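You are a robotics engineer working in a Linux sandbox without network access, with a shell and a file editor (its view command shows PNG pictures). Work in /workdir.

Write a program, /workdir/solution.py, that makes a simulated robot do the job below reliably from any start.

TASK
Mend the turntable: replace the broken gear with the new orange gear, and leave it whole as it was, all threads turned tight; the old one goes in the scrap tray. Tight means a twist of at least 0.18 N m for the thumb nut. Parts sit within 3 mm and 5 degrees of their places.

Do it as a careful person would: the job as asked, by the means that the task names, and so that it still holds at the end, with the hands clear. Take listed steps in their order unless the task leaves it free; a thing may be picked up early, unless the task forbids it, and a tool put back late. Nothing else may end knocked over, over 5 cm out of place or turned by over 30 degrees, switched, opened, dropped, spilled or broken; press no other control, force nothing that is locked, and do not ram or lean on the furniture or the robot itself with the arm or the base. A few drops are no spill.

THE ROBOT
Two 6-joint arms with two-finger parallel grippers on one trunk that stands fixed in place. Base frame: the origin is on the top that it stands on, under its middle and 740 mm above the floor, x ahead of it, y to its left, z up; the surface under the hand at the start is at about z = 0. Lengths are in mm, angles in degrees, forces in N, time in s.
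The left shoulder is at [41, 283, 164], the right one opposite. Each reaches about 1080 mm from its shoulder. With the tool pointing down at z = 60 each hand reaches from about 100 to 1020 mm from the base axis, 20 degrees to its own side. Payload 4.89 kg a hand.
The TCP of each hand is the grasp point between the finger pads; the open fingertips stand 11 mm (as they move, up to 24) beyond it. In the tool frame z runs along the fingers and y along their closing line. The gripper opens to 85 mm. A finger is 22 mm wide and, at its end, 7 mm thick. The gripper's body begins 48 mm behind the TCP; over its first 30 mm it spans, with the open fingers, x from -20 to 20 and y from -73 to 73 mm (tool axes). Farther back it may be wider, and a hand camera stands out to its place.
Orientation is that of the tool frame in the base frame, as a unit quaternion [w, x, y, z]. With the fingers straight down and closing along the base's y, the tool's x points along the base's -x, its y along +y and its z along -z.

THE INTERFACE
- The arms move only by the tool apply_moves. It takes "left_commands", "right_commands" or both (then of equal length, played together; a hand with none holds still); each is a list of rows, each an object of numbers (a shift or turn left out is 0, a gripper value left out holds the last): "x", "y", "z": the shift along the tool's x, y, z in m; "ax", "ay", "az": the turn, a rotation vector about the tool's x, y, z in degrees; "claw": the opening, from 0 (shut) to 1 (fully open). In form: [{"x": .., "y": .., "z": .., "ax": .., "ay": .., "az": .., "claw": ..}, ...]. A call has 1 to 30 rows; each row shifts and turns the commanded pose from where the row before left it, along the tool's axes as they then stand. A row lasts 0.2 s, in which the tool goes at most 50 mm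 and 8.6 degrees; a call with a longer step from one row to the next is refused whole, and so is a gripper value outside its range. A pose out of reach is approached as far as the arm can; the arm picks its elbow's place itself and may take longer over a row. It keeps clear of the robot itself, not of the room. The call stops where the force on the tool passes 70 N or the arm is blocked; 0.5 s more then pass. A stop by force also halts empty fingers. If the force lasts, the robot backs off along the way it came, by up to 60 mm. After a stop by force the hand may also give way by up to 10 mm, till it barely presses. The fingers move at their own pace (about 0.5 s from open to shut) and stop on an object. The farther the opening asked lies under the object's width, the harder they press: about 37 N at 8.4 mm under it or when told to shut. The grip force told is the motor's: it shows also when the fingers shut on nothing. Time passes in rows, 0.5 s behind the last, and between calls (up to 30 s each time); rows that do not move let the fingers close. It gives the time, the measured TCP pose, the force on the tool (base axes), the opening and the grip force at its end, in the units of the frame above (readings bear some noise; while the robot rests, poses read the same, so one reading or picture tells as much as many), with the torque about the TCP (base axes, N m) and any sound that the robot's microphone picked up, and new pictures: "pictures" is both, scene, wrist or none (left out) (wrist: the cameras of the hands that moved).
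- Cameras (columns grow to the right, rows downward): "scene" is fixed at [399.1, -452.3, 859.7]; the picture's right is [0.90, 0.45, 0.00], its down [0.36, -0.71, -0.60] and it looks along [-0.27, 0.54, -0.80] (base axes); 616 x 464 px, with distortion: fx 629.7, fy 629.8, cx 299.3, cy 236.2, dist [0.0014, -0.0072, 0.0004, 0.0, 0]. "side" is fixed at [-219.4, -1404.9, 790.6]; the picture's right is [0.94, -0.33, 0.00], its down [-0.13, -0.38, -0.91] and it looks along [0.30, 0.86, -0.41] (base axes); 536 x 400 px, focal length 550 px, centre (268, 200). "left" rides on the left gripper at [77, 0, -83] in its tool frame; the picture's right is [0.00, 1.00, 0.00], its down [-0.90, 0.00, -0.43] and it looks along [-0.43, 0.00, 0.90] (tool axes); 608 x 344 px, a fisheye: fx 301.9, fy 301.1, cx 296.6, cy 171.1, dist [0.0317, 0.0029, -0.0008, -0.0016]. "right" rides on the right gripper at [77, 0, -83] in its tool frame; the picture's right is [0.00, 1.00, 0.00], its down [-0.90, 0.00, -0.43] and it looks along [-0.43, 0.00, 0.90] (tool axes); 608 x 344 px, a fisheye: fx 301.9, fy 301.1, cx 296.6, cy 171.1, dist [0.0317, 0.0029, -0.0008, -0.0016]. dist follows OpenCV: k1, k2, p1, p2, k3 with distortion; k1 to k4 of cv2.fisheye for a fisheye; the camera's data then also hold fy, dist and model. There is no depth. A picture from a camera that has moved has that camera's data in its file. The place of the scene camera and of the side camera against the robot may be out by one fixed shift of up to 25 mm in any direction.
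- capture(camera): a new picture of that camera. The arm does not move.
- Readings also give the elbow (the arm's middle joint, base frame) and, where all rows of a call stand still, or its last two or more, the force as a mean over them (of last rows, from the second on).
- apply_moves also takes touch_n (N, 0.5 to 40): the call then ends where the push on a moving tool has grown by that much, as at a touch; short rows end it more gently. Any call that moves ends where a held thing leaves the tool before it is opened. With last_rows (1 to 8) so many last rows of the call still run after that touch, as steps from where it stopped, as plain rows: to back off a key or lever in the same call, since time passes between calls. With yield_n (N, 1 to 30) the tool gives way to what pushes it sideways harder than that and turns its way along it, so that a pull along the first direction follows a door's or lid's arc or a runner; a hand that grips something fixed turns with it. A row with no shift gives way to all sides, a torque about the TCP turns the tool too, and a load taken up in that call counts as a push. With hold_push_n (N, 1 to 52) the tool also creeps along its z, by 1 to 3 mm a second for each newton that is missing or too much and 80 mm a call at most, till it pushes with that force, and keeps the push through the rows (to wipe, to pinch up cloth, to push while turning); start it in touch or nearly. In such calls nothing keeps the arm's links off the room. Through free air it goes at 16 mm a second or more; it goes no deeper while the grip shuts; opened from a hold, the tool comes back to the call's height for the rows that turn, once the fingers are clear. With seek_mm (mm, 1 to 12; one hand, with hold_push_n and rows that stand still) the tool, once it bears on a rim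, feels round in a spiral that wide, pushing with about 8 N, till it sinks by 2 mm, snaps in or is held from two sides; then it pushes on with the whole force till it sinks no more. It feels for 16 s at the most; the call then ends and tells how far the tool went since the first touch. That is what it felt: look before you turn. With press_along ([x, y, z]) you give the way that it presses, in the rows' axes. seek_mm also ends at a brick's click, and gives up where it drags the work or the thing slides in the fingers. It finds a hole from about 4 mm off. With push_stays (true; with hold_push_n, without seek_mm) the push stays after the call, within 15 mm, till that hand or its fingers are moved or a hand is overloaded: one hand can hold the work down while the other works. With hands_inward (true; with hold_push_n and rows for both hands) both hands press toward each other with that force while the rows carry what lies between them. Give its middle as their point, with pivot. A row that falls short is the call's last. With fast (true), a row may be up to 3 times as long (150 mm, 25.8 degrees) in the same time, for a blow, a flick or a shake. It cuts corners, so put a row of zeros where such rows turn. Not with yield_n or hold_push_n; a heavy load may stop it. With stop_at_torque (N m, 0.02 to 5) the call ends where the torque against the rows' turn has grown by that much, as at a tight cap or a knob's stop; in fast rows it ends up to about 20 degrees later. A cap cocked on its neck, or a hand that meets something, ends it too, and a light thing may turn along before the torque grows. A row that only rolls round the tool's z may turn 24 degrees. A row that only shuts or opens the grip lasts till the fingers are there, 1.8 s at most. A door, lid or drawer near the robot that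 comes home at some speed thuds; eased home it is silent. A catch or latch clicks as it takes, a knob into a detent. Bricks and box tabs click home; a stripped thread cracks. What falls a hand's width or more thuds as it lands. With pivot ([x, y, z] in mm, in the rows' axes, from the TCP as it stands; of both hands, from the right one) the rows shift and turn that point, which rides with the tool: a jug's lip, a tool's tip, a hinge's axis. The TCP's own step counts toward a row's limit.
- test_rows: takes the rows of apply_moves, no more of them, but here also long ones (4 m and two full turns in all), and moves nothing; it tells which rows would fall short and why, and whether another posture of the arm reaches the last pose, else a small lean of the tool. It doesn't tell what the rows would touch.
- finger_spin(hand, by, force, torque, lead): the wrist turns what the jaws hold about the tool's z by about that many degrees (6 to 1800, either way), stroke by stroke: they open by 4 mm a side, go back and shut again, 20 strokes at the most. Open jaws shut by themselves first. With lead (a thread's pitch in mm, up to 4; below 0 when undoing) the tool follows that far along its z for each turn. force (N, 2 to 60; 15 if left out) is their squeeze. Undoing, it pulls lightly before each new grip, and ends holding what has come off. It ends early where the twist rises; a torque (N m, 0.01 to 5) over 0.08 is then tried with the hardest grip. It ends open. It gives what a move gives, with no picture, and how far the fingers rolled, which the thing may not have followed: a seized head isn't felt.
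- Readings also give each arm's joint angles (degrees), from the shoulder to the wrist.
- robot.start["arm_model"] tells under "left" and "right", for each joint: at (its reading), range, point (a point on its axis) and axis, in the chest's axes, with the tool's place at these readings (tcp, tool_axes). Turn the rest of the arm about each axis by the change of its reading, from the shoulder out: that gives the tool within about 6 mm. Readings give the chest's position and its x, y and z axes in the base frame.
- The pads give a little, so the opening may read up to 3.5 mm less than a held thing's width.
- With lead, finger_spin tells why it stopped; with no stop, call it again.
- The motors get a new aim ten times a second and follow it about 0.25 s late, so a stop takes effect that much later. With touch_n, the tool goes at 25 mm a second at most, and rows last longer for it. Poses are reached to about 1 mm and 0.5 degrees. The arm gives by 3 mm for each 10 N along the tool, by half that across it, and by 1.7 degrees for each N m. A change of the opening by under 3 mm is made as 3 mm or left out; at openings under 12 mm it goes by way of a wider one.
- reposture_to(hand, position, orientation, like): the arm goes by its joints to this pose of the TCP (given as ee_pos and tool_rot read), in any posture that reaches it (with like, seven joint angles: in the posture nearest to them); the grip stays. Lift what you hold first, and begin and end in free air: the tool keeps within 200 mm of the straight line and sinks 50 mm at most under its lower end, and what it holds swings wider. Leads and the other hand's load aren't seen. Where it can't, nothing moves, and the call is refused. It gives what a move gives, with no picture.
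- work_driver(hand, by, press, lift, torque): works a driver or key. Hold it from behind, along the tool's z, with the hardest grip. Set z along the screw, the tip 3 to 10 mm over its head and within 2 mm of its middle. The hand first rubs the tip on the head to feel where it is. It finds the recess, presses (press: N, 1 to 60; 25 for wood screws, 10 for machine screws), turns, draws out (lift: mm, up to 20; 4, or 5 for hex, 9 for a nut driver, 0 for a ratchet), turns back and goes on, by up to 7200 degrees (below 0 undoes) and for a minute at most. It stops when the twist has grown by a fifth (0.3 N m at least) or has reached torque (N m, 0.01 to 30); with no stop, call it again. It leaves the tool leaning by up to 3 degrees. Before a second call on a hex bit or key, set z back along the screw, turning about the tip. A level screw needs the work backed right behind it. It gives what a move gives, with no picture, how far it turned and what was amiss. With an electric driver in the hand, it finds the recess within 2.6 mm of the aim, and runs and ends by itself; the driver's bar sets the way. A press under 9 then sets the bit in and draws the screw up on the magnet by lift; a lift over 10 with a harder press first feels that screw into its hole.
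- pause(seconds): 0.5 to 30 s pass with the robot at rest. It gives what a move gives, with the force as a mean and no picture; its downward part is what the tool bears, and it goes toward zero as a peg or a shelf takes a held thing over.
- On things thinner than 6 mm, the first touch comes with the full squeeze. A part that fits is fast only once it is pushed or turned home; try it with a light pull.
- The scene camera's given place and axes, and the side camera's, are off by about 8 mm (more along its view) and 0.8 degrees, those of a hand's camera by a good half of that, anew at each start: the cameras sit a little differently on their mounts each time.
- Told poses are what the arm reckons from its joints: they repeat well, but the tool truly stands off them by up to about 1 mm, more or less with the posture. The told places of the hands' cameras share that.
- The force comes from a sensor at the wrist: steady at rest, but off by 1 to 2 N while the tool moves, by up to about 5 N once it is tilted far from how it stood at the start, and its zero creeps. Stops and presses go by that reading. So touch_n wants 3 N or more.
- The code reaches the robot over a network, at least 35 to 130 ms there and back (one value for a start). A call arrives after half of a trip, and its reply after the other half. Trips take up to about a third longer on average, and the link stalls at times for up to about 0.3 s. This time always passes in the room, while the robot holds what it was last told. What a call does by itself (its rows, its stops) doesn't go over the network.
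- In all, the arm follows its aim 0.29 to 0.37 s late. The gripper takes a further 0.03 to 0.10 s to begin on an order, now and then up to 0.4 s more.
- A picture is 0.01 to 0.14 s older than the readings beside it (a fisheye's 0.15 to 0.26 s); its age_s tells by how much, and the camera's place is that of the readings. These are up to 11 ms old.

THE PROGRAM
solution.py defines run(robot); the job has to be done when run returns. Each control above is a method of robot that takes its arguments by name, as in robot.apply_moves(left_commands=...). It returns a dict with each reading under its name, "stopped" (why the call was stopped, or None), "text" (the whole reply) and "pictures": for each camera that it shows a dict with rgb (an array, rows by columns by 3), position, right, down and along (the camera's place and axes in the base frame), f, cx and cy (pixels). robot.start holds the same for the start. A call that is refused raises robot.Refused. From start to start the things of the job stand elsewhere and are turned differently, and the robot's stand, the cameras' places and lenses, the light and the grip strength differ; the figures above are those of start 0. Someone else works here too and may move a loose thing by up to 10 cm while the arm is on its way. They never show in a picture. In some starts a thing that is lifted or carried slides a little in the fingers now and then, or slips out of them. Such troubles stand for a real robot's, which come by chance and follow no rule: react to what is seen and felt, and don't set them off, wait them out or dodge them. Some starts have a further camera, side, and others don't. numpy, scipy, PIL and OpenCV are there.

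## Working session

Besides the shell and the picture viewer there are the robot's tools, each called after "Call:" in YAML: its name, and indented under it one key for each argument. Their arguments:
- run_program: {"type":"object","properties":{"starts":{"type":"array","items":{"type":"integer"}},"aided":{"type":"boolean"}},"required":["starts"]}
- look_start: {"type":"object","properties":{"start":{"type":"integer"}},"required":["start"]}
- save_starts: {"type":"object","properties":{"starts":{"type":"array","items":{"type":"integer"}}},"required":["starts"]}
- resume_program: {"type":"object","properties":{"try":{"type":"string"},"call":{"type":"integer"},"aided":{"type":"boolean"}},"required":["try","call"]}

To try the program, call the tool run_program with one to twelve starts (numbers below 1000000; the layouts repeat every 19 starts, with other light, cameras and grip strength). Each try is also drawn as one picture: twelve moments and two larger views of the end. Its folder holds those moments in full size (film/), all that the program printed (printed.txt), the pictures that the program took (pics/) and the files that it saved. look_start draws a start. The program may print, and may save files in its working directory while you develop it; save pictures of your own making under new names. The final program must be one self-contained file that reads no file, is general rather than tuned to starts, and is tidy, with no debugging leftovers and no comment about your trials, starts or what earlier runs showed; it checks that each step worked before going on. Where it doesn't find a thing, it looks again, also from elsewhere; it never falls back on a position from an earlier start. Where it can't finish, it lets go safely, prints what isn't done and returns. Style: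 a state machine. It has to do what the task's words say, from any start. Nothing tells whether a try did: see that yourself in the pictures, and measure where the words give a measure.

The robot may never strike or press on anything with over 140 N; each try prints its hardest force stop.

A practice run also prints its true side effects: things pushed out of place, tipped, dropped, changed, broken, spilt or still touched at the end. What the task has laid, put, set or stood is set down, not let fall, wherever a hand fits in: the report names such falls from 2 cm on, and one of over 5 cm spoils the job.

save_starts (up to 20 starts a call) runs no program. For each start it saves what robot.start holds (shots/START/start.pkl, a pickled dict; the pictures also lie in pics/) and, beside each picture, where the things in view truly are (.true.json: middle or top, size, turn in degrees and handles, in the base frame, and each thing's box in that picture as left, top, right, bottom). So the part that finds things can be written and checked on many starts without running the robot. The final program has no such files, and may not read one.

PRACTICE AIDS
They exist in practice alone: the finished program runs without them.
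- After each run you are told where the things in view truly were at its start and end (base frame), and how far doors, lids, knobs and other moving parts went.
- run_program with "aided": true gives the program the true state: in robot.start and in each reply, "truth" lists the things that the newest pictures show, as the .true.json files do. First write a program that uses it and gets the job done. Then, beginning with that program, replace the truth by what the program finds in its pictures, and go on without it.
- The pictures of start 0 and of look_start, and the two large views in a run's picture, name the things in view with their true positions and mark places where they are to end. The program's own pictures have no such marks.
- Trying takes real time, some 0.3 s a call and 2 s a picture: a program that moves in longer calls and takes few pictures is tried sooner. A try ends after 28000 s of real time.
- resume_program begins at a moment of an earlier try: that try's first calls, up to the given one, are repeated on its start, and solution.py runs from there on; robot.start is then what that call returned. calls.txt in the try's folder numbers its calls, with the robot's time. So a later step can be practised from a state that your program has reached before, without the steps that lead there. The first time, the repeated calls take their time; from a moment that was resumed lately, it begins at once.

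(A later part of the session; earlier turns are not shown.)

```bash
cd /workdir/dev; sed -n 420,860p p3_job.py
```

```text
        for _ in range(5):
            if top < arm.place[2] + 1 or not arm.rise(top, step=5.0, touch_n=10):
                return
            arm.move(at_height(arm.tool.p, arm.place[2] - 2), lean=arm.lean)
        self.let_go(arm)
        raise Stuck(f'the {part.name} does not come off')

    def lift_out(self, part):
        if part in self.nuts:
            self.unscrew(part)
        else:
            self.close_on(self.right, part, self.top_grip(part, part.pose, self.along_bridge()))
        self.withdraw(self.right)

    def hand_for(self, part):
        return self.right if apart(part.pose.p, self.right.base) < RIGHT_REACH else self.left

    def fetch(self, part):
        """Take a part from the mat with the right hand. One that lies too far off or hemmed in is moved first."""
        arm = self.right
        self.locate(part)
        for _ in range(2):
            if not self.lies_well(part):
                self.move_to_mat(part)
                self.locate(part)
        self.close_on(arm, part, self.best_grip(arm, part))
        if part is self.bridge and not shows_shaft_hole(arm.view(), part.pose):
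            self.let_go(arm)
            raise Stuck('the bridge no longer lies where it was seen')
        arm.rise(arm.place[2] + CARRY_GAP, step=16.0)

    def stray_grips(self, arm, part):
        """Grips for a part however it lies: the fingertips' place, the tool's axes, the width and a cost.

        It is taken from its top if that can be done. Else it is taken across its waist,
        best with the hand leaning back, so that it can be turned up by leaning forward.
        """
        pose = part.pose
        if pose.tilt < 50 or part is self.platter:
            ways = (product((0, 180), (0,), (0, -45, 45, -85, 85)) if part is self.bridge
                    else product(range(0, 360, 15), (0, -20, 20, 40), (0,)))
            for spin, pitch, along in ways:
                axes = pose.R @ arm.pitched(spin, pitch)
                tips = pose.at((along, 0, part.tip + 1 + FINGER_HALF * math.sin(math.radians(abs(pitch)))))
                yield tips, axes, part.width, abs(pitch) / 10 + abs(along) / 30 + 4 * abs(axes[2, 1])
            return
        waist, points = pose.at(part.waist), pose.at(part.points)
        spins = range(0, 360, 15) if pose.tilt > 165 else range(0, 360, 90 if abs(pose.tilt - 90) < 15 else 180)
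        for spin, pitch in product(spins, (-25, 0, 25)):
            axes = arm.pitched(bearing(pose.R[:, 2]) + 180 + spin, pitch)
            depth = waist[2] - points[:, 2].min() - 1.5 - FINGER_HALF * abs(axes[2, 0])
            cost = (pitch + 25) / 15 + 4 * (spin != 0 and pose.tilt <= 165)
            yield waist + axes[:, 2] * min(depth, 6.0), axes, np.ptp(points @ axes[:, 1]), cost

    def stray_grip(self, arm, part):
        """The best of these grips that the arm has room for, or None. Those that have just failed count for less."""
        heights, options = self.heights(part), []
        for tips, axes, width, cost in self.stray_grips(arm, part):
            if width > OPEN - 10 or axes[2, 2] > -0.5:
                continue
            point = tips - axes[:, 2] * fingertip(width)
            yaw, lean = arm.yaw_and_lean(axes)
            twist = wrap(yaw - arm.plane(point))
            grip = Grip(point, arm.plane(point) + twist, lean, width)
            above_mat = min(z - radius for *_, z, radius in arm.balls(point, yaw, lean, width)) > 0.5
            room = self.room(arm, heights, grip)
            if above_mat and room > -6 and abs(twist) < WRIST_TWIST - 0.6 * np.linalg.norm(lean):
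                misses = sum(abs(wrap(yaw - old.yaw, 180)) < 20 and apart(point, old.point) < 25 for old in part.missed)
                options.append((min(room, 6) - cost - 0.004 * abs(twist) - 6 * misses, grip))
        return max(options, key=lambda option: option[0], default=(0, None))[1]

    def lies_well(self, part):
        if part is self.old_gear and self.is_in_tray(part.pose.at(part.waist)):
            return True
        if part.pose.tilt > 10 or part.pose.p[2] > 2.5 or self.hand_for(part) is not self.right or part.missed[1:]:
            return False
        part.pose = Pose.level(at_height(part.pose.p, 0), part.pose.yaw)
        return self.room(self.right, self.heights(part), self.best_grip(self.right, part)) > 6

    def drag_clear(self, arm, part):
        """Press the shut fingertips on a part that lies hemmed in on the mat and drag it toward more room."""
        points, room = part.pose.at(part.points), self.table.free_room(self.heights(part))
        away = max(map(heading, range(0, 360, 15)),
                   key=lambda way: sum(self.table.grid.read(room, points + way * far).min() for far in (15, 30, 50)))
        point = at_height(part.pose.at(part.waist) + away * 8, points[:, 2].max() + fingertip(0))
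        self.travel(arm, point + UP * 70, arm.allowed(point, bearing(away) + 180), opening=0)
        arm.rise(point[2] - 8, touch_n=4)
        arm.follow(arm.between(arm.aim, (arm.place + away * 50, arm.yaw, NO_LEAN), 5.0), hold_push_n=5)
        arm.rise(LOOK_Z)
        part.missed.clear()

    def move_to_mat(self, part):
        """Bring a part one step nearer to lying upright on bare mat, within the right hand's reach."""
        arm = self.hand_for(part)
        if arm is self.left:
            self.travel(self.right, at_height(SURVEY_STATIONS[2][0], SURVEY_Z), 0.0)
            arm.swing(arm.plane(part.pose.p))
        grip = self.stray_grip(arm, part)
        if part in self.nuts and self.is_seated(part):
            self.measure_housing()
            self.lift_out(part)
        elif (grip is None or len(part.missed) > 2) and part.pose.at(part.points)[:, 2].max() < PLATE_Z:
            self.drag_clear(arm, part)
        elif grip is None:
            raise Stuck(f'the {part.name} cannot be gripped')
        else:
            self.close_on(arm, part, grip)
            arm.move(arm.place - arm.tool.R[:, 2] * 16, lean=arm.lean, touch_n=10)
            self.withdraw(arm)
        if arm.part is not None:
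            self.lay_aside(arm)
        self.park_left()

    def recover(self, part):
        """Get back a part wherever and however it lies, and leave it upright on the mat."""
        part.astray = True
        for _ in range(6):
            self.locate_stray(part)
            if self.lies_well(part):
                part.astray = False
                return
            self.move_to_mat(part)
        raise Stuck(f'the {part.name} does not come to lie upright')

    def insert(self, seat, entry, wiggle):
        """Lower the held part onto its seat; what it goes over begins at the entry height.

        Returns how far above the seat it came to rest.
        """
        arm, part = self.right, self.right.part

        def short():
            return arm.tool.carry(part.held).p[2] - seat.p[2]

        above = UP * (entry - seat.p[2] + 5)
        place, yaw, lean = self.tool_pose(arm, seat)
        self.travel(arm, place + above + UP * 8, yaw, lean, settle=3)
        self.gauge(arm)
        place, yaw, lean = self.tool_pose(arm, seat)
        arm.move(place + above + UP * 2, yaw, lean)
        arm.hover(place + above, yaw, lean)
        for attempt in range(6):
            arm.rise(place[2] - 4, step=4.0, touch_n=6)
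            if short() < SEATED_WITHIN:
                return short()
            if attempt % 2 == 0:
                arm.follow([arm.aim] * 3, hold_push_n=9, seek_mm=1.5 + attempt / 2)
                arm.adopt()
            else:
                swings = wiggle * np.sin(np.arange(1, 17) * math.pi / 8)
                arm.follow([(arm.place, arm.yaw + swing, arm.lean) for swing in swings], hold_push_n=6)
            if short() < SEATED_WITHIN:
                return short()
        raise Stuck(f'the {part.name} does not go home')

    def stroke_ends(self):
        plane = self.right.plane(self.right.place)
        return plane - WRIST_TWIST, plane + WRIST_TWIST

    def regrip(self, nut, yaw):
        """Let go of a nut on its stud, turn back and take it again."""
        arm = self.right
        arm.part = None
        arm.move(at_height(self.seat(nut).p, arm.tool.p[2]), opening=nut.width + 9)
        arm.roll(yaw)
        arm.grip(0, settle=1)
        arm.part = nut
        arm.check_hold()

    def unscrew(self, nut):
        """Undo a nut, stroke by stroke, until a light pull lifts it."""
        arm = self.right
        self.close_on(arm, nut, self.top_grip(nut, nut.pose, arm.plane(nut.pose.p) - WRIST_TWIST))
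        first, last = self.stroke_ends()
        for _ in range(14):
            arm.roll(last, THREAD_PITCH * (last - first) / 360)
            z = arm.tool.p[2]
            if arm.tool.carry(nut.held).p[2] > self.seat(nut).p[2] + 4.2 and not arm.rise(z + 5, step=2.0, touch_n=4):
                arm.roll(self.along_bridge())
                return
            self.regrip(nut, first)
        self.let_go(arm)
        raise Stuck(f'the {nut.name} does not come off')

    def screw_down(self, nut):
        """Run a nut down its stud and tighten it in small steps. Returns the twist that two readings reached."""
        arm, slack, twists = self.right, self.right.twist, [0.0, 0.0]
        self.close_on(arm, nut, self.top_grip(nut, nut.pose, arm.plane(nut.pose.p) + WRIST_TWIST))
        last, first = self.stroke_ends()
        for _ in range(20):
            swing = 23.9 if arm.tool.carry(nut.held).p[2] > self.seat(nut).p[2] + 2.0 else 11.0
            if arm.roll(last, -THREAD_PITCH * (arm.yaw - last) / 360, swing, stop_at_torque=0.08):
                idle = 0
                while arm.yaw - 3 > last and idle < 10 and sorted(twists)[-2] < TIGHTEN_TO:
                    arm.roll(arm.yaw - 3, swing=1.5, settle=2)
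                    twists.append(arm.twist - slack)
                    idle = idle + 1 if twists[-1] < 0.08 else 0
            if sorted(twists)[-2] >= TIGHTEN_TO:
                break
            if arm.yaw - 3 <= last:
                self.regrip(nut, first)
        self.let_go(arm)
        return sorted(twists)[-2]


# ---------------------------------------------------------------- the job

TRIES = 8


class Job(Handler):
    """The state machine. Each state does one step and checks it; after a setback it is entered again."""

    def __init__(self, robot):
        super().__init__(robot)
        self.platter_yaw = self.hex_yaw = 0.0

    def states(self):
        """Each state's name, with what it does and the state that follows it."""
        steps = [
            ('find the turntable', self.find_turntable),
            ('map the table', self.map_table),
            ('take off the platter', self.take_off_platter),
            ('take off the near nut', lambda: self.take_off(self.near_nut)),
            ('take off the far nut', lambda: self.take_off(self.far_nut)),
            ('take off the bridge', lambda: self.take_off(self.bridge)),
            ('scrap the broken gear', self.scrap_old_gear),
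            ('fit the new gear', self.fit_new_gear),
            ('fit the bridge', self.fit_bridge),
            ('fit the far nut', lambda: self.fit_nut(self.far_nut)),
            ('fit the near nut', lambda: self.fit_nut(self.near_nut)),
            ('fit the platter', self.fit_platter),
        ]
        following = [name for name, _ in steps[1:]] + ['done']
        return {name: (step, after) for (name, step), after in zip(steps, following)}

    def run(self, state='find the turntable'):
        states, setbacks = self.states(), 0
        while state != 'done' and setbacks < TRIES:
            step, after = states[state]
            try:
                self.put_in_order()
                self.enter(state)
                step()
                state, setbacks = after, 0
            except Stuck as trouble:
                setbacks += 1
                print(f'{state}: {trouble}')
        if state != 'done':
            print('not done:', ', '.join(list(states)[list(states).index(state):]))
        for arm in (self.right, self.left):
            self.stand_clear(arm)

    def enter(self, state):
        pass

    def put_in_order(self):
        """Free both hands, park the left arm and get back any part that has gone astray."""
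        for arm in (self.right, self.left):
            self.free_hand(arm)
        self.park_left()
        for part in self.parts:
            if part.astray or len(part.missed) > 1:
                self.recover(part)

    def free_hand(self, arm):
        if arm.part is not None:
            self.withdraw(arm)
            self.lay_aside(arm)
        elif arm.place[2] < LOOK_Z - 15:
            arm.grip(min(max(arm.opening + 14, 40.0), OPEN))
            arm.move(arm.place - arm.tool.R[:, 2] * 20, lean=arm.lean, touch_n=10)
            arm.move(at_height(arm.place, LOOK_Z))

    def put_down_here(self, arm):
        if arm.part is not None:
            arm.rise(10.0, touch_n=4)
            self.let_go(arm)

    def stand_clear(self, arm):
        """End with an empty hand, high over the table. What can't be laid aside is put down where it is."""
        for way_out in (self.free_hand, self.put_down_here):
            try:
                way_out(arm)
                arm.rise(max(arm.place[2], 300.0), opening=OPEN)
                return
            except Stuck as trouble:
                print(trouble)

    def find_turntable(self):
        """Find the platter, calibrate the right hand's camera on its dots and see how the turntable stands."""
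        z = self.platter.seat[2]
        for station in SURVEY_STATIONS:
            first = self.survey(station)
            rough = spot_platter(first, z)
            if rough is not None:
                break
        else:
            raise Stuck('the turntable was not found')
        views = [first] + [self.look(at_height(rough.p + [x, y, 0], height), yaw) for x, y, height, yaw in (
            (0, 0, 190, -80), (20, -70, 175, 0), (20, 70, 175, 0), (50, 0, 175, 90), (-50, -20, 260, 90),
            (0, 0, 175, 180))]
        result = calibrate(views, z)
        if result is None:
            raise Stuck('the camera could not be calibrated on the platter')
        self.right.mount, platter = result
        ring = Grid(platter.p[:2], 150, 2.0).at(86.0)
        blue = [ring[is_colour(view.colours(ring), 'blue') & view.shows(ring)] for view in views[1:]]
        blue = np.concatenate(blue) - platter.p
        blue = blue[np.abs(np.hypot(blue[:, 0], blue[:, 1]) - 100) < 18]
        if len(blue) < 100:
            raise Stuck('the bridge does not show')
        yaw = bearing(-np.median(blue, axis=0))
        self.housing = Pose.level(at_height(platter.p - heading(yaw) * SHAFT_U, 0), yaw)
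        for part in (*self.nuts, self.bridge, self.old_gear):
            part.pose = self.seat(part)
        self.platter.pose = platter

    def map_table(self):
        for station in SURVEY_STATIONS[:4]:
            view = self.survey(station)
            middle = view.tool.p[:2]
            self.tray = self.tray or next(iter(spot_tray(view, middle, 520)), None)
            gears = self.spotter(self.new_gear)(view, middle, 520)
            self.new_gear.pose = self.new_gear.pose or next(iter(gears), None)

    def take_off_platter(self):
        platter = self.platter
        if self.is_seated(platter):
            place = self.parking_place(self.right, platter)
            pose = spot_platter(self.look(at_height(platter.pose.p, 180), self.along_bridge()), platter.seat[2])
            if pose is None:
                raise lost(platter, 'is not on the turntable')
            platter.pose = Pose.level(pose.p, platter.pose.yaw + wrap(pose.yaw - platter.pose.yaw, 30))
            self.housing = Pose(at_height(pose.p - self.housing.R[:, 0] * SHAFT_U, 0), self.housing.R)
            for part in (*self.nuts, self.bridge, self.old_gear):
                part.pose = self.seat(part)
            self.platter_yaw = platter.pose.yaw
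            self.lift_out(platter)
            self.set_down(self.right, Pose.level(place.p, platter.pose.yaw))
        self.hex_yaw = self.measure_hex().yaw

    def take_off(self, part):
        if self.is_seated(part):
            place = self.parking_place(self.right, part)
            self.measure_housing()
            self.lift_out(part)
            yaw = place.yaw if part is self.bridge else self.right.tool.carry(part.held).yaw
            self.set_down(self.right, Pose.level(place.p, yaw))

    def scrap_old_gear(self):
        gear = self.old_gear
        self.locate_tray()
        if self.is_in_tray(gear.pose.at(gear.waist)):
            return
        if self.is_seated(gear):
            self.measure_housing()
            self.lift_out(gear)
        else:
            self.fetch(gear)
        self.set_down(self.right, self.pose_in_tray(gear))
        view = self.locate_tray()
        if not any(self.is_in_tray(pose.p) for pose in spot_part(view, gear, self.tray.p[:2], 120)):
            raise lost(gear, 'is not in the tray')

    def pose_in_tray(self, gear):
        """How the held gear is to stand in the tray. Close to the arm's base, the hand has to lean out."""
        offset = self.tray.p - self.right.base
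        lean = np.clip((275 - np.linalg.norm(offset)) / 4, 0, 25)
        return Pose(self.tray.p + UP * (TRAY_FLOOR + gear.radius * math.sin(math.radians(lean))),
                    turn(heading(bearing(offset) + 90) * lean) @ gear.pose.R)

    def fit_new_gear(self):
        arm, gear = self.right, self.new_gear
        if not self.is_seated(gear):
            self.measure_housing()
            seat = self.seat(gear, self.measure_mesh())
            self.fetch(gear)
            in_line = arm.tool.carry(gear.held).yaw + self.along_bridge() - arm.true_yaw
            self.insert(Pose.level(seat.p, in_line + wrap(seat.yaw - in_line, 360 / GEAR_TEETH)), PIN_Z, 13.0)
            self.let_go(arm)
            gear.pose = seat
        views = self.measure_housing()
        web = gear.pose.at(circle(14.5, 12.0)[None, :, :3])
        if min(is_colour(view.colours(web), gear.colour).mean() for view in views) < 0.7:
            raise lost(gear, 'is not on its pin')

    def fit_bridge(self):
        bridge = self.bridge
        if not self.is_seated(bridge):
            self.measure_housing()
            self.fetch(bridge)
            self.insert(self.seat(bridge), SHAFT_Z, 1.0)
            self.let_go(self.right)
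            bridge.pose = self.seat(bridge)
        if abs(self.seen_height(bridge)) > 2.0:
            raise lost(bridge, 'is not down on its posts')

    def fit_nut(self, nut):
        arm = self.right
        if not self.is_seated(nut):
            self.measure_housing()
            self.fetch(nut)
            start = self.seat(nut).p + UP * THREAD_START
            yaw = arm.tool.carry(nut.held).yaw + arm.plane(start) + WRIST_TWIST - arm.true_yaw
            if self.insert(Pose.level(start, yaw), STUD_Z, 5.0) < -2.8:
                raise lost(nut, 'does not catch the thread')
            arm.roll(self.stroke_ends()[0], -THREAD_PITCH, stop_at_torque=0.12, settle=2)
            self.let_go(arm)
        self.seen_height(nut)
        if self.screw_down(nut) < TIGHTEN_TO or self.seen_height(nut) > SEATED_WITHIN:
            raise lost(nut, 'did not come tight')

    def fit_platter(self):
        arm, platter = self.right, self.platter
        if not self.is_seated(platter):
            hexagon = self.measure_hex()
            self.fetch(platter)
            yaw = self.platter_yaw + wrap(hexagon.yaw - self.hex_yaw, 60)
            try:
                self.insert(Pose.level(at_height(hexagon.p, platter.seat[2]), yaw), SHAFT_Z, 8.0)
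            except Stuck:
                self.platter_yaw += 30  # the dots repeat twice as often as the hexagon
                raise
            turned = wrap(arm.tool.carry(platter.held).yaw - self.platter_yaw, 60)
            if abs(turned) > 2:
                arm.roll(arm.yaw - turned, swing=2.0, settle=2, stop_at_torque=0.15)
            self.let_go(arm)
        view = self.look(at_height(platter.pose.p, 180), self.along_bridge())
        platter.pose, count = fit_dots(view, Pose.level(self.seat(platter).p, platter.pose.yaw), np.eye(3), np.eye(3))
        if count < 12 or np.linalg.norm(platter.pose.p - self.seat(platter).p) > 2.5 or platter.pose.tilt > 3:
            raise lost(platter, 'is not in its seat')


def run(robot):
    Job(robot).run()
```

```bash
cd /workdir/dev; cat p2_arm.py; cat hooks.py; cat xdrop.py
```

```text
# ---------------------------------------------------------------- the arms

FINGERS_DOWN = np.diag([-1.0, 1.0, -1.0])
NO_LEAN = np.zeros(3)
SHOULDER_Z, UPPER_ARM, FOREARM, WRIST_OFFSET, WRIST_TWIST = 164.0, 425.0, 392.0, 133.0, 163.0
CAMERA_BACK, FINGER_HALF = 77.0, 11.0
OPEN = 85.0
FOLDED_Z, MAST_CLEAR_X = 480.0, 105.0


class Stuck(Exception):
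    """A step did not work; it may be tried again."""


def lost(part, why):
    """Mark a part as astray, so that it is looked for afresh, and give the setback to raise."""
    part.astray = True
    return Stuck(f'the {part.name} {why}')


class Arm:
    """One arm. Its aim is the pose that the robot was last told: a place, a yaw and a lean."""

    def __init__(self, robot, side):
        self.robot, self.side = robot, side
        self.outward = 1 if side == 'left' else -1
        self.base = np.array([60.0, 420.0 * self.outward, 0.0])
        self.mount = self.part = None
        self.gripped = 0.0
        self.read(robot.start)
        self.adopt()

    def read(self, reply):
        def value(name):
            return reply[f'{self.side}_{name}']

        w, x, y, z = value('tool_rot')
        self.tool = Pose(np.array(value('ee_pos'), float), Rotation.from_quat([x, y, z, w]).as_matrix())
        self.force = np.array(reply.get(f'{self.side}_mean force', value('ft_force')), float)
        self.twist = value('moment')[2]
        self.opening = value('grip_width')
        joints = value('joint angles')
        rough = self.outward * (joints[6] - joints[0])
        self.true_yaw = rough + wrap(bearing(self.tool.R[:, 1]) - 90 - rough)

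    def adopt(self):
        """Take the measured pose as the aim."""
        self.place, self.yaw = self.tool.p.copy(), self.true_yaw
        self.lean = self.yaw_and_lean(self.tool.R)[1]

    @staticmethod
    def axes(yaw, lean=NO_LEAN):
        return turn(lean) @ turn(UP * yaw) @ FINGERS_DOWN

    def pitched(self, yaw, pitch):
        """The tool's axes when it leans about its closing line; a positive pitch lifts the camera."""
        return self.axes(yaw, heading(yaw + 90) * pitch)

    def yaw_and_lean(self, axes):
        yaw = bearing(axes[:, 1]) - 90
        return yaw, Rotation.from_matrix(axes @ self.axes(yaw).T).as_rotvec(degrees=True)

    def plane(self, point):
        """The bearing of the arm's plane with the hand over this point; the wrist twists about it."""
        reach = max(apart(point, self.base), WRIST_OFFSET)
        return bearing(point - self.base) + self.outward * math.degrees(math.asin(WRIST_OFFSET / reach))

    def allowed(self, point, yaw, period=360.0, near=None):
        """Of the yaws that differ from this one by whole periods, the nearest that the wrist allows."""
        plane = self.plane(point)
        options = sorted(yaw + period * np.arange(-30, 31), key=lambda y: abs(y - (self.yaw if near is None else near)))
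        return next((y for y in options if abs(y - plane) <= WRIST_TWIST + 5), plane + wrap(yaw - plane))

    def within_reach(self, point):
        """A point near this one that is clear of the mast, and neither close to the arm's base nor far from it."""
        point = np.maximum(point, [MAST_CLEAR_X, -np.inf, -np.inf])
        reach = apart(point, self.base)
        farthest = 100 + math.sqrt(790 ** 2 - (point[2] + 78) ** 2)
        return at_height(self.base + (point - self.base) * np.clip(reach, 280, farthest) / reach, point[2])

    def wrist(self, tool):
        """Points along the wrist, from its last joint to its first."""
        joint = tool.at((0, 0, -242))
        out = heading(self.plane(joint) + 90 * self.outward)
        back = np.cross(out, tool.R[:, 2]) * self.outward
        bend = joint + 100 * back / np.linalg.norm(back)
        return np.array([joint, bend, bend + out * 70, bend + out * 140])

    def forearm(self, wrist):
        """Points along the forearm, from the wrist's first joint to the elbow."""
        span = self.base + UP * SHOULDER_Z - wrist
        length = np.linalg.norm(span)
        bend = math.acos(np.clip((FOREARM ** 2 + length ** 2 - UPPER_ARM ** 2) / (2 * FOREARM * length), -1, 1))
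        along = turn(heading(bearing(span) - 90) * math.degrees(bend)) @ span / length
        return wrist + np.outer([70, 140, 210], along)

    def reaches(self, point, yaw, lean):
        wrist = self.wrist(Pose(point, self.axes(yaw, lean)))
        return np.linalg.norm(wrist[1] - self.base - UP * SHOULDER_Z) < 800 and apart(wrist[0], self.base) > 240

    def balls(self, point, yaw, lean, opening):
        """The hand, the wrist and the forearm as spheres: rows of x, y, z and radius."""
        tool, tip, half = Pose(point, self.axes(yaw, lean)), fingertip(opening), opening / 2
        hand = [(0, 0, -90, 42), (0, 0, -135, 45), (45, 0, -105, 20), (CAMERA_BACK, 0, -92, 28)]
        for s in (-1, 1):
            hand += [(-7, s * (half + 4), tip - 5, 5), (7, s * (half + 4), tip - 5, 5),
                     (0, s * (half + 8), tip - 24, 13), (0, s * (half + 18), tip - 48, 19), (0, s * 50, -65, 23)]
        hand = np.array(hand, float)
        hand[:, :3] = tool.at(hand[:, :3])
        wrist = self.wrist(tool)
        return np.vstack([hand, [(*centre, 60) for centre in (*wrist, *self.forearm(wrist[-1]))]])

    def rows(self, path):
        rows, place, axes = [], self.place, self.axes(self.yaw, self.lean)
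        for next_place, yaw, lean in path:
            shift = (next_place - place) @ axes / 1000
            rotvec = Rotation.from_matrix(axes.T @ self.axes(yaw, lean)).as_rotvec(degrees=True)
            rows.append(dict(zip(('x', 'y', 'z', 'ax', 'ay', 'az'), map(float, (*shift, *rotvec)))))
            place, axes = next_place, self.axes(yaw, lean)
        return rows

    @property
    def aim(self):
        return self.place, self.yaw, self.lean

    @staticmethod
    def between(start, end, step, swing=8.0):
        """Even steps from one (place, yaw, lean) to another."""
        angle = abs(end[1] - start[1]) + np.linalg.norm(end[2] - start[2])
        count = max(1, math.ceil(np.linalg.norm(end[0] - start[0]) / step), math.ceil(angle / swing))
        return [tuple(a + (b - a) * t for a, b in zip(start, end)) for t in np.arange(1, count + 1) / count]

    def way(self, point, yaw, lean):
        """A level way from the aim to over a point. The tool leans only at its ends."""
        there = at_height(point, self.place[2])
        stops = [self.aim, (self.place, self.yaw, NO_LEAN), (there, yaw, NO_LEAN), (there, yaw, lean)]
        if max(np.linalg.norm(self.lean), np.linalg.norm(lean)) < 5:
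            del stops[1:3]
        return [self.aim] + [pose for start, end in zip(stops, stops[1:]) for pose in self.between(start, end, 28.0)]

    def send(self, rows, **options):
        try:
            reply = self.robot.apply_moves(**{f'{self.side}_commands': rows}, **options)
        except self.robot.Refused as refusal:
            raise Stuck(f'the robot refused a move: {refusal}') from refusal
        self.read(reply)
        return reply['stopped']

    def follow(self, path, opening=None, settle=0, **options):
        """Go along a path of (place, yaw, lean). Returns True if it was stopped on the way."""
        path = path + path[-1:] * settle
        for first in range(0, len(path), 30):
            piece = path[first:first + 30]
            rows = self.rows(piece)
            if opening is not None:
                rows[0]['claw'] = opening / OPEN
            stopped = self.send(rows, **options)
            self.update_aim(piece, stopped, 'hold_push_n' in options)
            self.check_hold()
            if stopped:
                return True
        return False

    def update_aim(self, path, stopped, pushed):
        start = self.place
        self.place, self.yaw, self.lean = path[-1]
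        way = self.place - start
        if stopped:
            self.yaw = self.true_yaw
            if np.linalg.norm(way) > 0.01:
                self.place = start + way * np.clip((self.tool.p - start) @ way / (way @ way), 0, 1)
        if pushed:
            self.place = at_height(self.place, self.tool.p[2] - 0.3 * self.force[2])
        if np.linalg.norm(self.tool.p - self.place) > 6 or abs(self.true_yaw - self.yaw) > 3:
            self.adopt()
        elif np.linalg.norm(self.force) < 2.5 and not stopped:
            self.place = self.place + min(0.35 + np.linalg.norm(way) / 250, 0.9) * (self.tool.p - self.place)
            self.yaw += 0.3 * (self.true_yaw - self.yaw)

    def check_hold(self):
        if self.part is not None and self.opening < self.gripped - 8:
            part, self.part = self.part, None
            part.pose = self.tool.carry(part.held)
            raise lost(part, 'slipped from the fingers')

    def glide(self, path, opening=None, settle=0, **options):
        """Go along a path to its end."""
        if self.follow(path, opening, settle, **options) or np.linalg.norm(self.tool.p - path[-1][0]) > 6:
            raise Stuck(f'the {self.side} hand did not get to {np.round(path[-1][0])}')

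    def move(self, point, yaw=None, lean=NO_LEAN, step=45.0, **options):
        """Go in a straight line. Returns True if a touch that was asked for ended it early."""
        path = self.between(self.aim, (np.array(point, float), self.yaw if yaw is None else yaw, lean), step)
        if 'touch_n' in options:
            return self.follow(path, **options)
        self.glide(path, **options)
        return False

    def rise(self, z, **options):
        return self.move(at_height(self.place, z), lean=self.lean, **options)

    def roll(self, yaw, climb=0.0, swing=23.9, **options):
        """Turn about the tool's own axis. Returns True if it was stopped on the way."""
        return self.follow(self.between(self.aim, (self.place + UP * climb, yaw, self.lean), 45.0, swing), **options)

    def folded(self, plane):
        """The hand's place when the arm is drawn in, high over its base."""
        return self.base + heading(plane) * 170 + heading(plane - 90 * self.outward) * WRIST_OFFSET + UP * FOLDED_Z

    def swing(self, plane):
        """Draw the arm in and turn it about its base."""
        start = self.plane(self.place)
        self.rise(FOLDED_Z)
        self.move(self.folded(start), start)
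        planes = np.linspace(start, plane, 2 + int(abs(plane - start) / 7))[1:]
        self.glide([(self.folded(p), p, NO_LEAN) for p in planes])

    def hover(self, point, yaw, lean=NO_LEAN):
        """Go to a pose exactly. Very small steps are not followed, so each correction starts from above."""
        for _ in range(3):
            self.follow([(point + UP * 2, yaw, lean), (point, yaw, lean)], settle=2)
            if apart(self.tool.p, point) < 0.45 and abs(self.true_yaw - yaw) < 0.3:
                break

    def grip(self, opening, settle=0):
        self.follow([self.aim], opening, settle)

    def view(self):
        picture = self.robot.capture(camera=self.side)['pictures'][self.side]
        return View(picture, self.tool, self.opening, self.mount)


# ---------------------------------------------------------------- the table

class Table:
    """A plan of the table: where bare mat was seen, and where the leaflet stands."""

    def __init__(self):
        self.grid = Grid((360, 0), (420, 700), 4.0)
        self.points = self.grid.points
        self.mat, self.paper = (np.zeros(self.points.shape[:2], bool) for _ in range(2))

    def note(self, view, housing):
        """Enter a picture. A steep view of a place replaces what was known of it."""
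        eye = view.camera.p
        slant = np.linalg.norm(self.points[..., :2] - eye[:2], axis=-1) / eye[2]
        seen = view.shows(self.points) & (slant < 1.8)
        for z in (0, 50, 85, 120):
            crossing = housing.local(eye + (self.points - eye) * (1 - z / eye[2]))
            seen &= (np.abs(crossing[..., 0]) > 118) | (np.abs(crossing[..., 1]) > (60 if z < 60 else 78))
        rgb = view.colours(self.points)
        mat = ndimage.binary_closing(is_colour(rgb, 'mat'), np.ones((3, 3)))
        paper = ndimage.binary_opening(is_colour(rgb, 'paper') & seen, np.ones((4, 4)))
        self.mat = np.where(seen & (slant < 0.8), mat, self.mat | (seen & mat))
        self.paper = (self.paper | paper) & ~self.mat

    def disc(self, centre, radius):
        return np.linalg.norm(self.points[..., :2] - centre[:2], axis=-1) <= radius + 2

    def box(self, pose, half):
        return np.all(np.abs(pose.local(self.points)[..., :2]) <= np.add(half, 2), axis=-1)

    def footprint(self, solid):
        sides = ConvexHull(solid[:, :2]).equations
        return np.all(self.points[..., :2] @ sides[:, :2].T + sides[:, 2] <= 2, axis=-1)

    def leaflet_heights(self):
        """The leaflet leans back: from its front edge it rises 2 mm for each mm."""
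        heights, row = np.zeros(self.mat.shape), np.zeros(self.mat.shape[1])
        for i in np.nonzero(self.points[:, 0, 0] > 250)[0]:
            behind = ~self.mat[i] & (self.paper[i] | (row > 0))
            heights[i] = row = np.where(behind, np.clip(row + 2 * self.grid.cell, 15, 270), 0)
        return ndimage.maximum_filter1d(heights, 15, axis=1)

    def far_edge(self):
        """Where the mat ends; a wall may stand behind it."""
        rows = np.nonzero(self.mat.sum(1) >= 20)[0]
        return self.points[rows[-1] if len(rows) else -1, 0, 0]

    def heights(self, housing, tray, parts):
        """How high things stand at each point of the plan."""
        shapes = [(self.disc(np.zeros(2), 75), 130), (self.disc(np.array([60, 420]), 78), 240),
                  (self.disc(np.array([60, -420]), 78), 150), (self.points[..., 0] > max(self.far_edge(), 680), 600)]
        if housing is not None:
            shapes += [(self.box(housing, PLATE_HALF), PLATE_Z), (self.box(housing, (70, 28)), TEETH_Z),
                       (self.box(housing, (97, 7)), STUD_Z), (self.disc(housing.at((SHAFT_U, 0, 0)), 10), SHAFT_Z)]
        if tray is not None:
            shapes += [(self.box(tray, (55, 45)), TRAY_FLOOR), (self.box(tray, (55, 45)) & ~self.box(tray, (46, 36)), 22)]
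        for part in parts:
            solids = [part.pose.at(solid) for solid in part.solids]
            shapes += [(self.footprint(solid), solid[:, 2].max()) for solid in solids]
        return np.max([self.leaflet_heights(), *(mask * height for mask, height in shapes)], axis=0)

    def free_room(self, heights):
        """How far each point of the plan lies from anything but bare mat."""
        return ndimage.distance_transform_edt(self.mat & (heights == 0)) * self.grid.cell

    def columns(self, heights, balls):
        """For the things near some spheres: their level distances from each sphere, and their heights."""
        low, high = balls[:, :2].min(0) - 120, balls[:, :2].max(0) + 120
        near = (heights > 0) & np.all((self.points[..., :2] > low) & (self.points[..., :2] < high), axis=-1)
        return np.linalg.norm(balls[:, None, :2] - self.points[near][:, :2], axis=-1), heights[near]

    def clearance(self, heights, balls):
        level, tops = self.columns(heights, balls)
        return np.min(np.hypot(level, np.maximum(balls[:, 2:3] - tops, 0)) - balls[:, 3:], initial=100.0)

    def lift_needed(self, heights, balls, margin):
        """How far the spheres must rise to clear everything by this margin."""
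        level, tops = self.columns(heights, balls)
        room = (balls[:, 3:] + margin) ** 2 - level ** 2
        return np.max(np.where(room > 0, tops + np.sqrt(np.abs(room)) - balls[:, 2:3], 0), initial=0.0)


# ======== dev hooks
import pickle as _pk, builtins as _bi, traceback as _tb, functools as _ft, time as _tm, base64 as _b64, zlib as _zl
def log(*a):
    with open('log.txt','a') as f: _bi.print(*a,file=f)
def print(*a):
    log('PRINT',*a); _bi.print(*a)
def _f(x):
    if isinstance(x,Pose): return 'P(%.1f,%.1f,%.1f y%.1f t%.1f)'%(*x.p,x.yaw,x.tilt)
    if isinstance(x,Part): return x.name
    if isinstance(x,Silhouette): return 'S%s'%x.view.n
    if isinstance(x,Grip): return 'G'+_f([x.point,x.yaw,x.lean,x.width])
    if isinstance(x,Arm): return x.side
    if isinstance(x,View): return 'V%s'%getattr(x,'n','')
    if isinstance(x,(float,np.floating)): return '%.2f'%x
    if isinstance(x,np.ndarray): return '('+','.join('%.2f'%v for v in x)+')' if x.ndim==1 and len(x)<8 else 'arr'
    if isinstance(x,(list,tuple)): return '['+' '.join(_f(v) for v in x[:8])+']'
    if callable(x): return 'fn'
    return str(x)[:40]
class Spy:
    def __init__(s,robot): s.r=robot; s.start=robot.start; s.Refused=robot.Refused; s.n=CALL0; s.truth=None; s.t=0; s.arms={}
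    def __getattr__(s,name):
        fn=getattr(s.r,name)
        def call(**k):
            r=fn(**k); s.n+=1
            if name=='capture':
                s.truth=r.get('truth'); s.campos=r['pictures'][k['camera']]['position']; return r
            if name=='test_rows': log('  test',r['text'][:200]); return r
            h='left' if 'left_commands' in k or k.get('hand')=='left' else 'right'; s.t=r['time']
            o={a:b for a,b in k.items() if 'commands' not in a}
            ex={a:b for a,b in r.items() if not a.startswith(('left','right','chest','stopped')) and a not in ('text','time','truth','pictures','head pan, tilt')}
            w,x,y,z=r[h+'_tool_rot']; R=Rotation.from_quat([x,y,z,w]).as_matrix(); q=r[h+'_joint angles']
            f=r.get(h+'_mean force',r[h+'_ft_force'])
            log('  #%d %.1f %s n%d'%(s.n,r['time'],h[0],len(k.get(h+'_commands',[]))),*r[h+'_ee_pos'],'y%.1f'%(bearing(R[:,1])-90),'f %.1f %.1f %.1f'%tuple(f),'mz',r[h+'_moment'][2],'w',r[h+'_grip_width'],'g%.0f'%r[h+'_grasp_force'],o or '',ex or '',('STOP '+r['stopped'].split('): ')[-1][:(22 if 'changed by as much' in r['stopped'] else 300)]) if r['stopped'] else '')
            a=s.arms.get(h)
            if a is not None and a.part is not None and r.get('truth'):
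                p=np.array(r[h+'_ee_pos']); c=[t for t in r['truth'] if 'centre' in t and t['name']==TRUE[a.part.name]]
                if c:
                    t=min(c,key=lambda t:np.linalg.norm(np.array(t['centre'])-p))
                    log('     inhand',a.part.name,_f((np.array(t['centre'])-p)@R),'dyaw %.0f'%wrap(t['yaw']-bearing(R[:,1])+90),'tilt',t['tilt'])
            return r
        return call
TRUE={'platter':'dotted platter','bridge':'blue bridge','near nut':'thumb nut','far nut':'thumb nut','broken gear':'broken gear','new gear':'orange gear'}
_depth=0
def _trace(owner,name,args=True):
    fn=owner[name] if isinstance(owner,dict) else getattr(owner,name)
    def g(*a,**k):
        global _depth
        _depth+=isinstance(owner,dict)
        try: r=fn(*a,**k)
        finally: _depth-=isinstance(owner,dict)
        if not _depth: log(' ',name,*([_f(x) for x in a if not isinstance(x,Job)] if args else []),'=>',_f(r))
        return r
    if isinstance(owner,dict): owner[name]=g
    else: setattr(owner,name,g)
for _n in ('fit_outline','fit_dots','tooth_phase','calibrate','spot_tray','spot_part','carve','fit_silhouettes','fit_face','find_bores','fit_at_bore'): _trace(globals(),_n)
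for _n in ('parking_place','seen_height','measure_hex','stray_grip','lies_well','insert','screw_down'): _trace(Job,_n)
_view=Arm.view
def _v(self):
    v=_view(self); v.n=self.robot.n; self.robot.arms[self.side]=self
    with open('views.pkl','ab') as f: _pk.dump((v.n,self.side,self.robot.campos,v.tool.p,v.tool.R,v.opening,self.mount,self.part and (self.part.name,self.part.held.p,self.part.held.R),self.robot.truth),f)
    if self.robot.truth and self.part is not None:
        for t in self.robot.truth:
            if 'centre' in t and np.linalg.norm(np.array(t['centre'])-v.tool.p)<45 and t['name']!='turntable housing': log('  truth',t['name'],t['centre'],t['yaw'],t['tilt'])
    return v
Arm.view=_v
def _plain(x):
    if isinstance(x,Pose): return ('Pose',x.p,x.R)
    return x
def _back(x): return Pose(x[1],x[2]) if isinstance(x,tuple) and len(x)==3 and isinstance(x[0],str) and x[0]=='Pose' else x
def _enter(self,state):
    sp=self.right.robot; log('STATE',state,'call',sp.n,'t',sp.t,'housing',_f(self.housing),'cpu %.0f'%_tm.process_time())
    if sp.truth: log('  truth',[(t['name'],t['centre'],t['yaw'],t['tilt']) for t in sp.truth if 'centre' in t and t['name'] not in ('leaflet','filament spool','stepper motor')])
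    d=dict(state=state,job={k:_plain(v) for k,v in vars(self).items() if not isinstance(v,(Arm,Part,Table,list,dict,set,tuple))},
           parts=[{k:_plain(v) for k,v in vars(p).items() if k in ('pose','held','astray')} for p in self.parts],table=(self.table.mat,self.table.paper),
           arms=[(a.mount,a.place,a.yaw,a.lean,a.part and self.parts.index(a.part)+1) for a in (self.right,self.left)])
    with open('state_%03d.pkl'%sp.n,'wb') as f: _pk.dump(d,f)
Job.enter=_enter
_ls=Job.locate_stray
def _locate_stray(self,part):
    sp=self.right.robot; n0=sp.n; ok=False
    info=dict(name=part.name,last=_plain(part.pose),housing=_plain(self.housing),tray=_plain(self.tray),parts=[_plain(p.pose) for p in self.parts],table=(self.table.mat,self.table.paper))
    try: _ls(self,part); ok=True
    finally:
        tr=[(t['centre'],t['tilt']) for t in (sp.truth or []) if 'centre' in t and t['name']==TRUE[part.name]]
        c=part.pose.at(UP*part.height/2); tr=sorted(tr,key=lambda t:np.linalg.norm(t[0]-c))[:1]
        log('STRAY',part.name,'calls',n0,sp.n,'est' if ok else 'FAILED',_f(c),'tilt %.0f'%part.pose.tilt,'true',tr,'cpu %.0f'%_tm.process_time())
        with open('strays.pkl','ab') as f: _pk.dump((n0,sp.n,info),f)
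Job.locate_stray=_locate_stray
def run(robot):
    sp=Spy(robot); job=Job(sp)
    try:
        if RESUME:
            d=_pk.loads(_zl.decompress(_b64.b64decode(RESUME)))
            for k,v in d['job'].items(): setattr(job,k,_back(v))
            for p,s in zip(job.parts,d['parts']):
                for k,v in s.items(): setattr(p,k,_back(v))
            job.table.mat,job.table.paper=d['table']
            for a,s in zip((job.right,job.left),d['arms']): a.mount,a.place,a.yaw,a.lean=s[:4]; a.part=job.parts[s[4]-1] if s[4] else None
            EXTRA(job) if 'EXTRA' in globals() else job.run(d['state'])
        else: EXTRA(job) if 'EXTRA' in globals() else job.run()
    except Exception:
        log(_tb.format_exc()); _bi.print(_tb.format_exc()[-600:])

DROP_P, DROP_MAX = {"platter":0.25,"near nut":0.3,"far nut":0.3,"bridge":0.4,"broken gear":0.6,"new gear":0.6}, 1
_travel, _rows = Job.travel, Arm.rows
def _drop_travel(self, arm, point, *a, **k):
    key = arm.part and (arm.part.name, self._state)
    if key and arm.side=='right' and not arm.part.astray and self._dropped.get(key, 0) < DROP_MAX and apart(point, arm.place) > 60:
        self._dropped[key] = self._dropped.get(key, 0) + 1
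        if self._rng.random() < DROP_P[arm.part.name]:
            glide, n, share = arm.glide, [0], self._rng.random()
            def bad(path, opening=None, settle=0, **o):
                if apart(path[-1][0], arm.place) < 30: return glide(path, opening, settle, **o)
                del arm.glide
                i = int(share * len(path) * 0.95); piece = (path + path[-1:] * 3)[:i + 3]
                for j in range(0, max(0, len(piece) - 30), 30): arm.follow(piece[j:j + 30]); piece = piece[30:]; i -= 30
                rows = arm.rows(piece); rows[max(i, 0)]['claw'] = (arm.opening + 8) / OPEN
                log('INJECT', arm.part.name, _f(piece[max(i, 0)][0]))
                part, arm.part = arm.part, None
                arm.send(rows); arm.update_aim(piece, None, False); arm.rise(arm.place[2] + 25); arm.grip(0); arm.part = part; arm.check_hold()
            arm.glide = bad
    return _travel(self, arm, point, *a, **k)
Job.travel = _drop_travel
_enter2 = Job.enter
def _enter3(self, state):
    self._state = state; _enter2(self, state)
Job.enter = _enter3
Job._dropped, Job._state = {}, ''
_init = Job.__init__
def _init2(self, robot):
    _init(self, robot); Job._rng = np.random.default_rng(int(robot.start['pictures']['right']['rgb'].sum()) + SEED)
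Job.__init__ = _init2
SEED = 4
```

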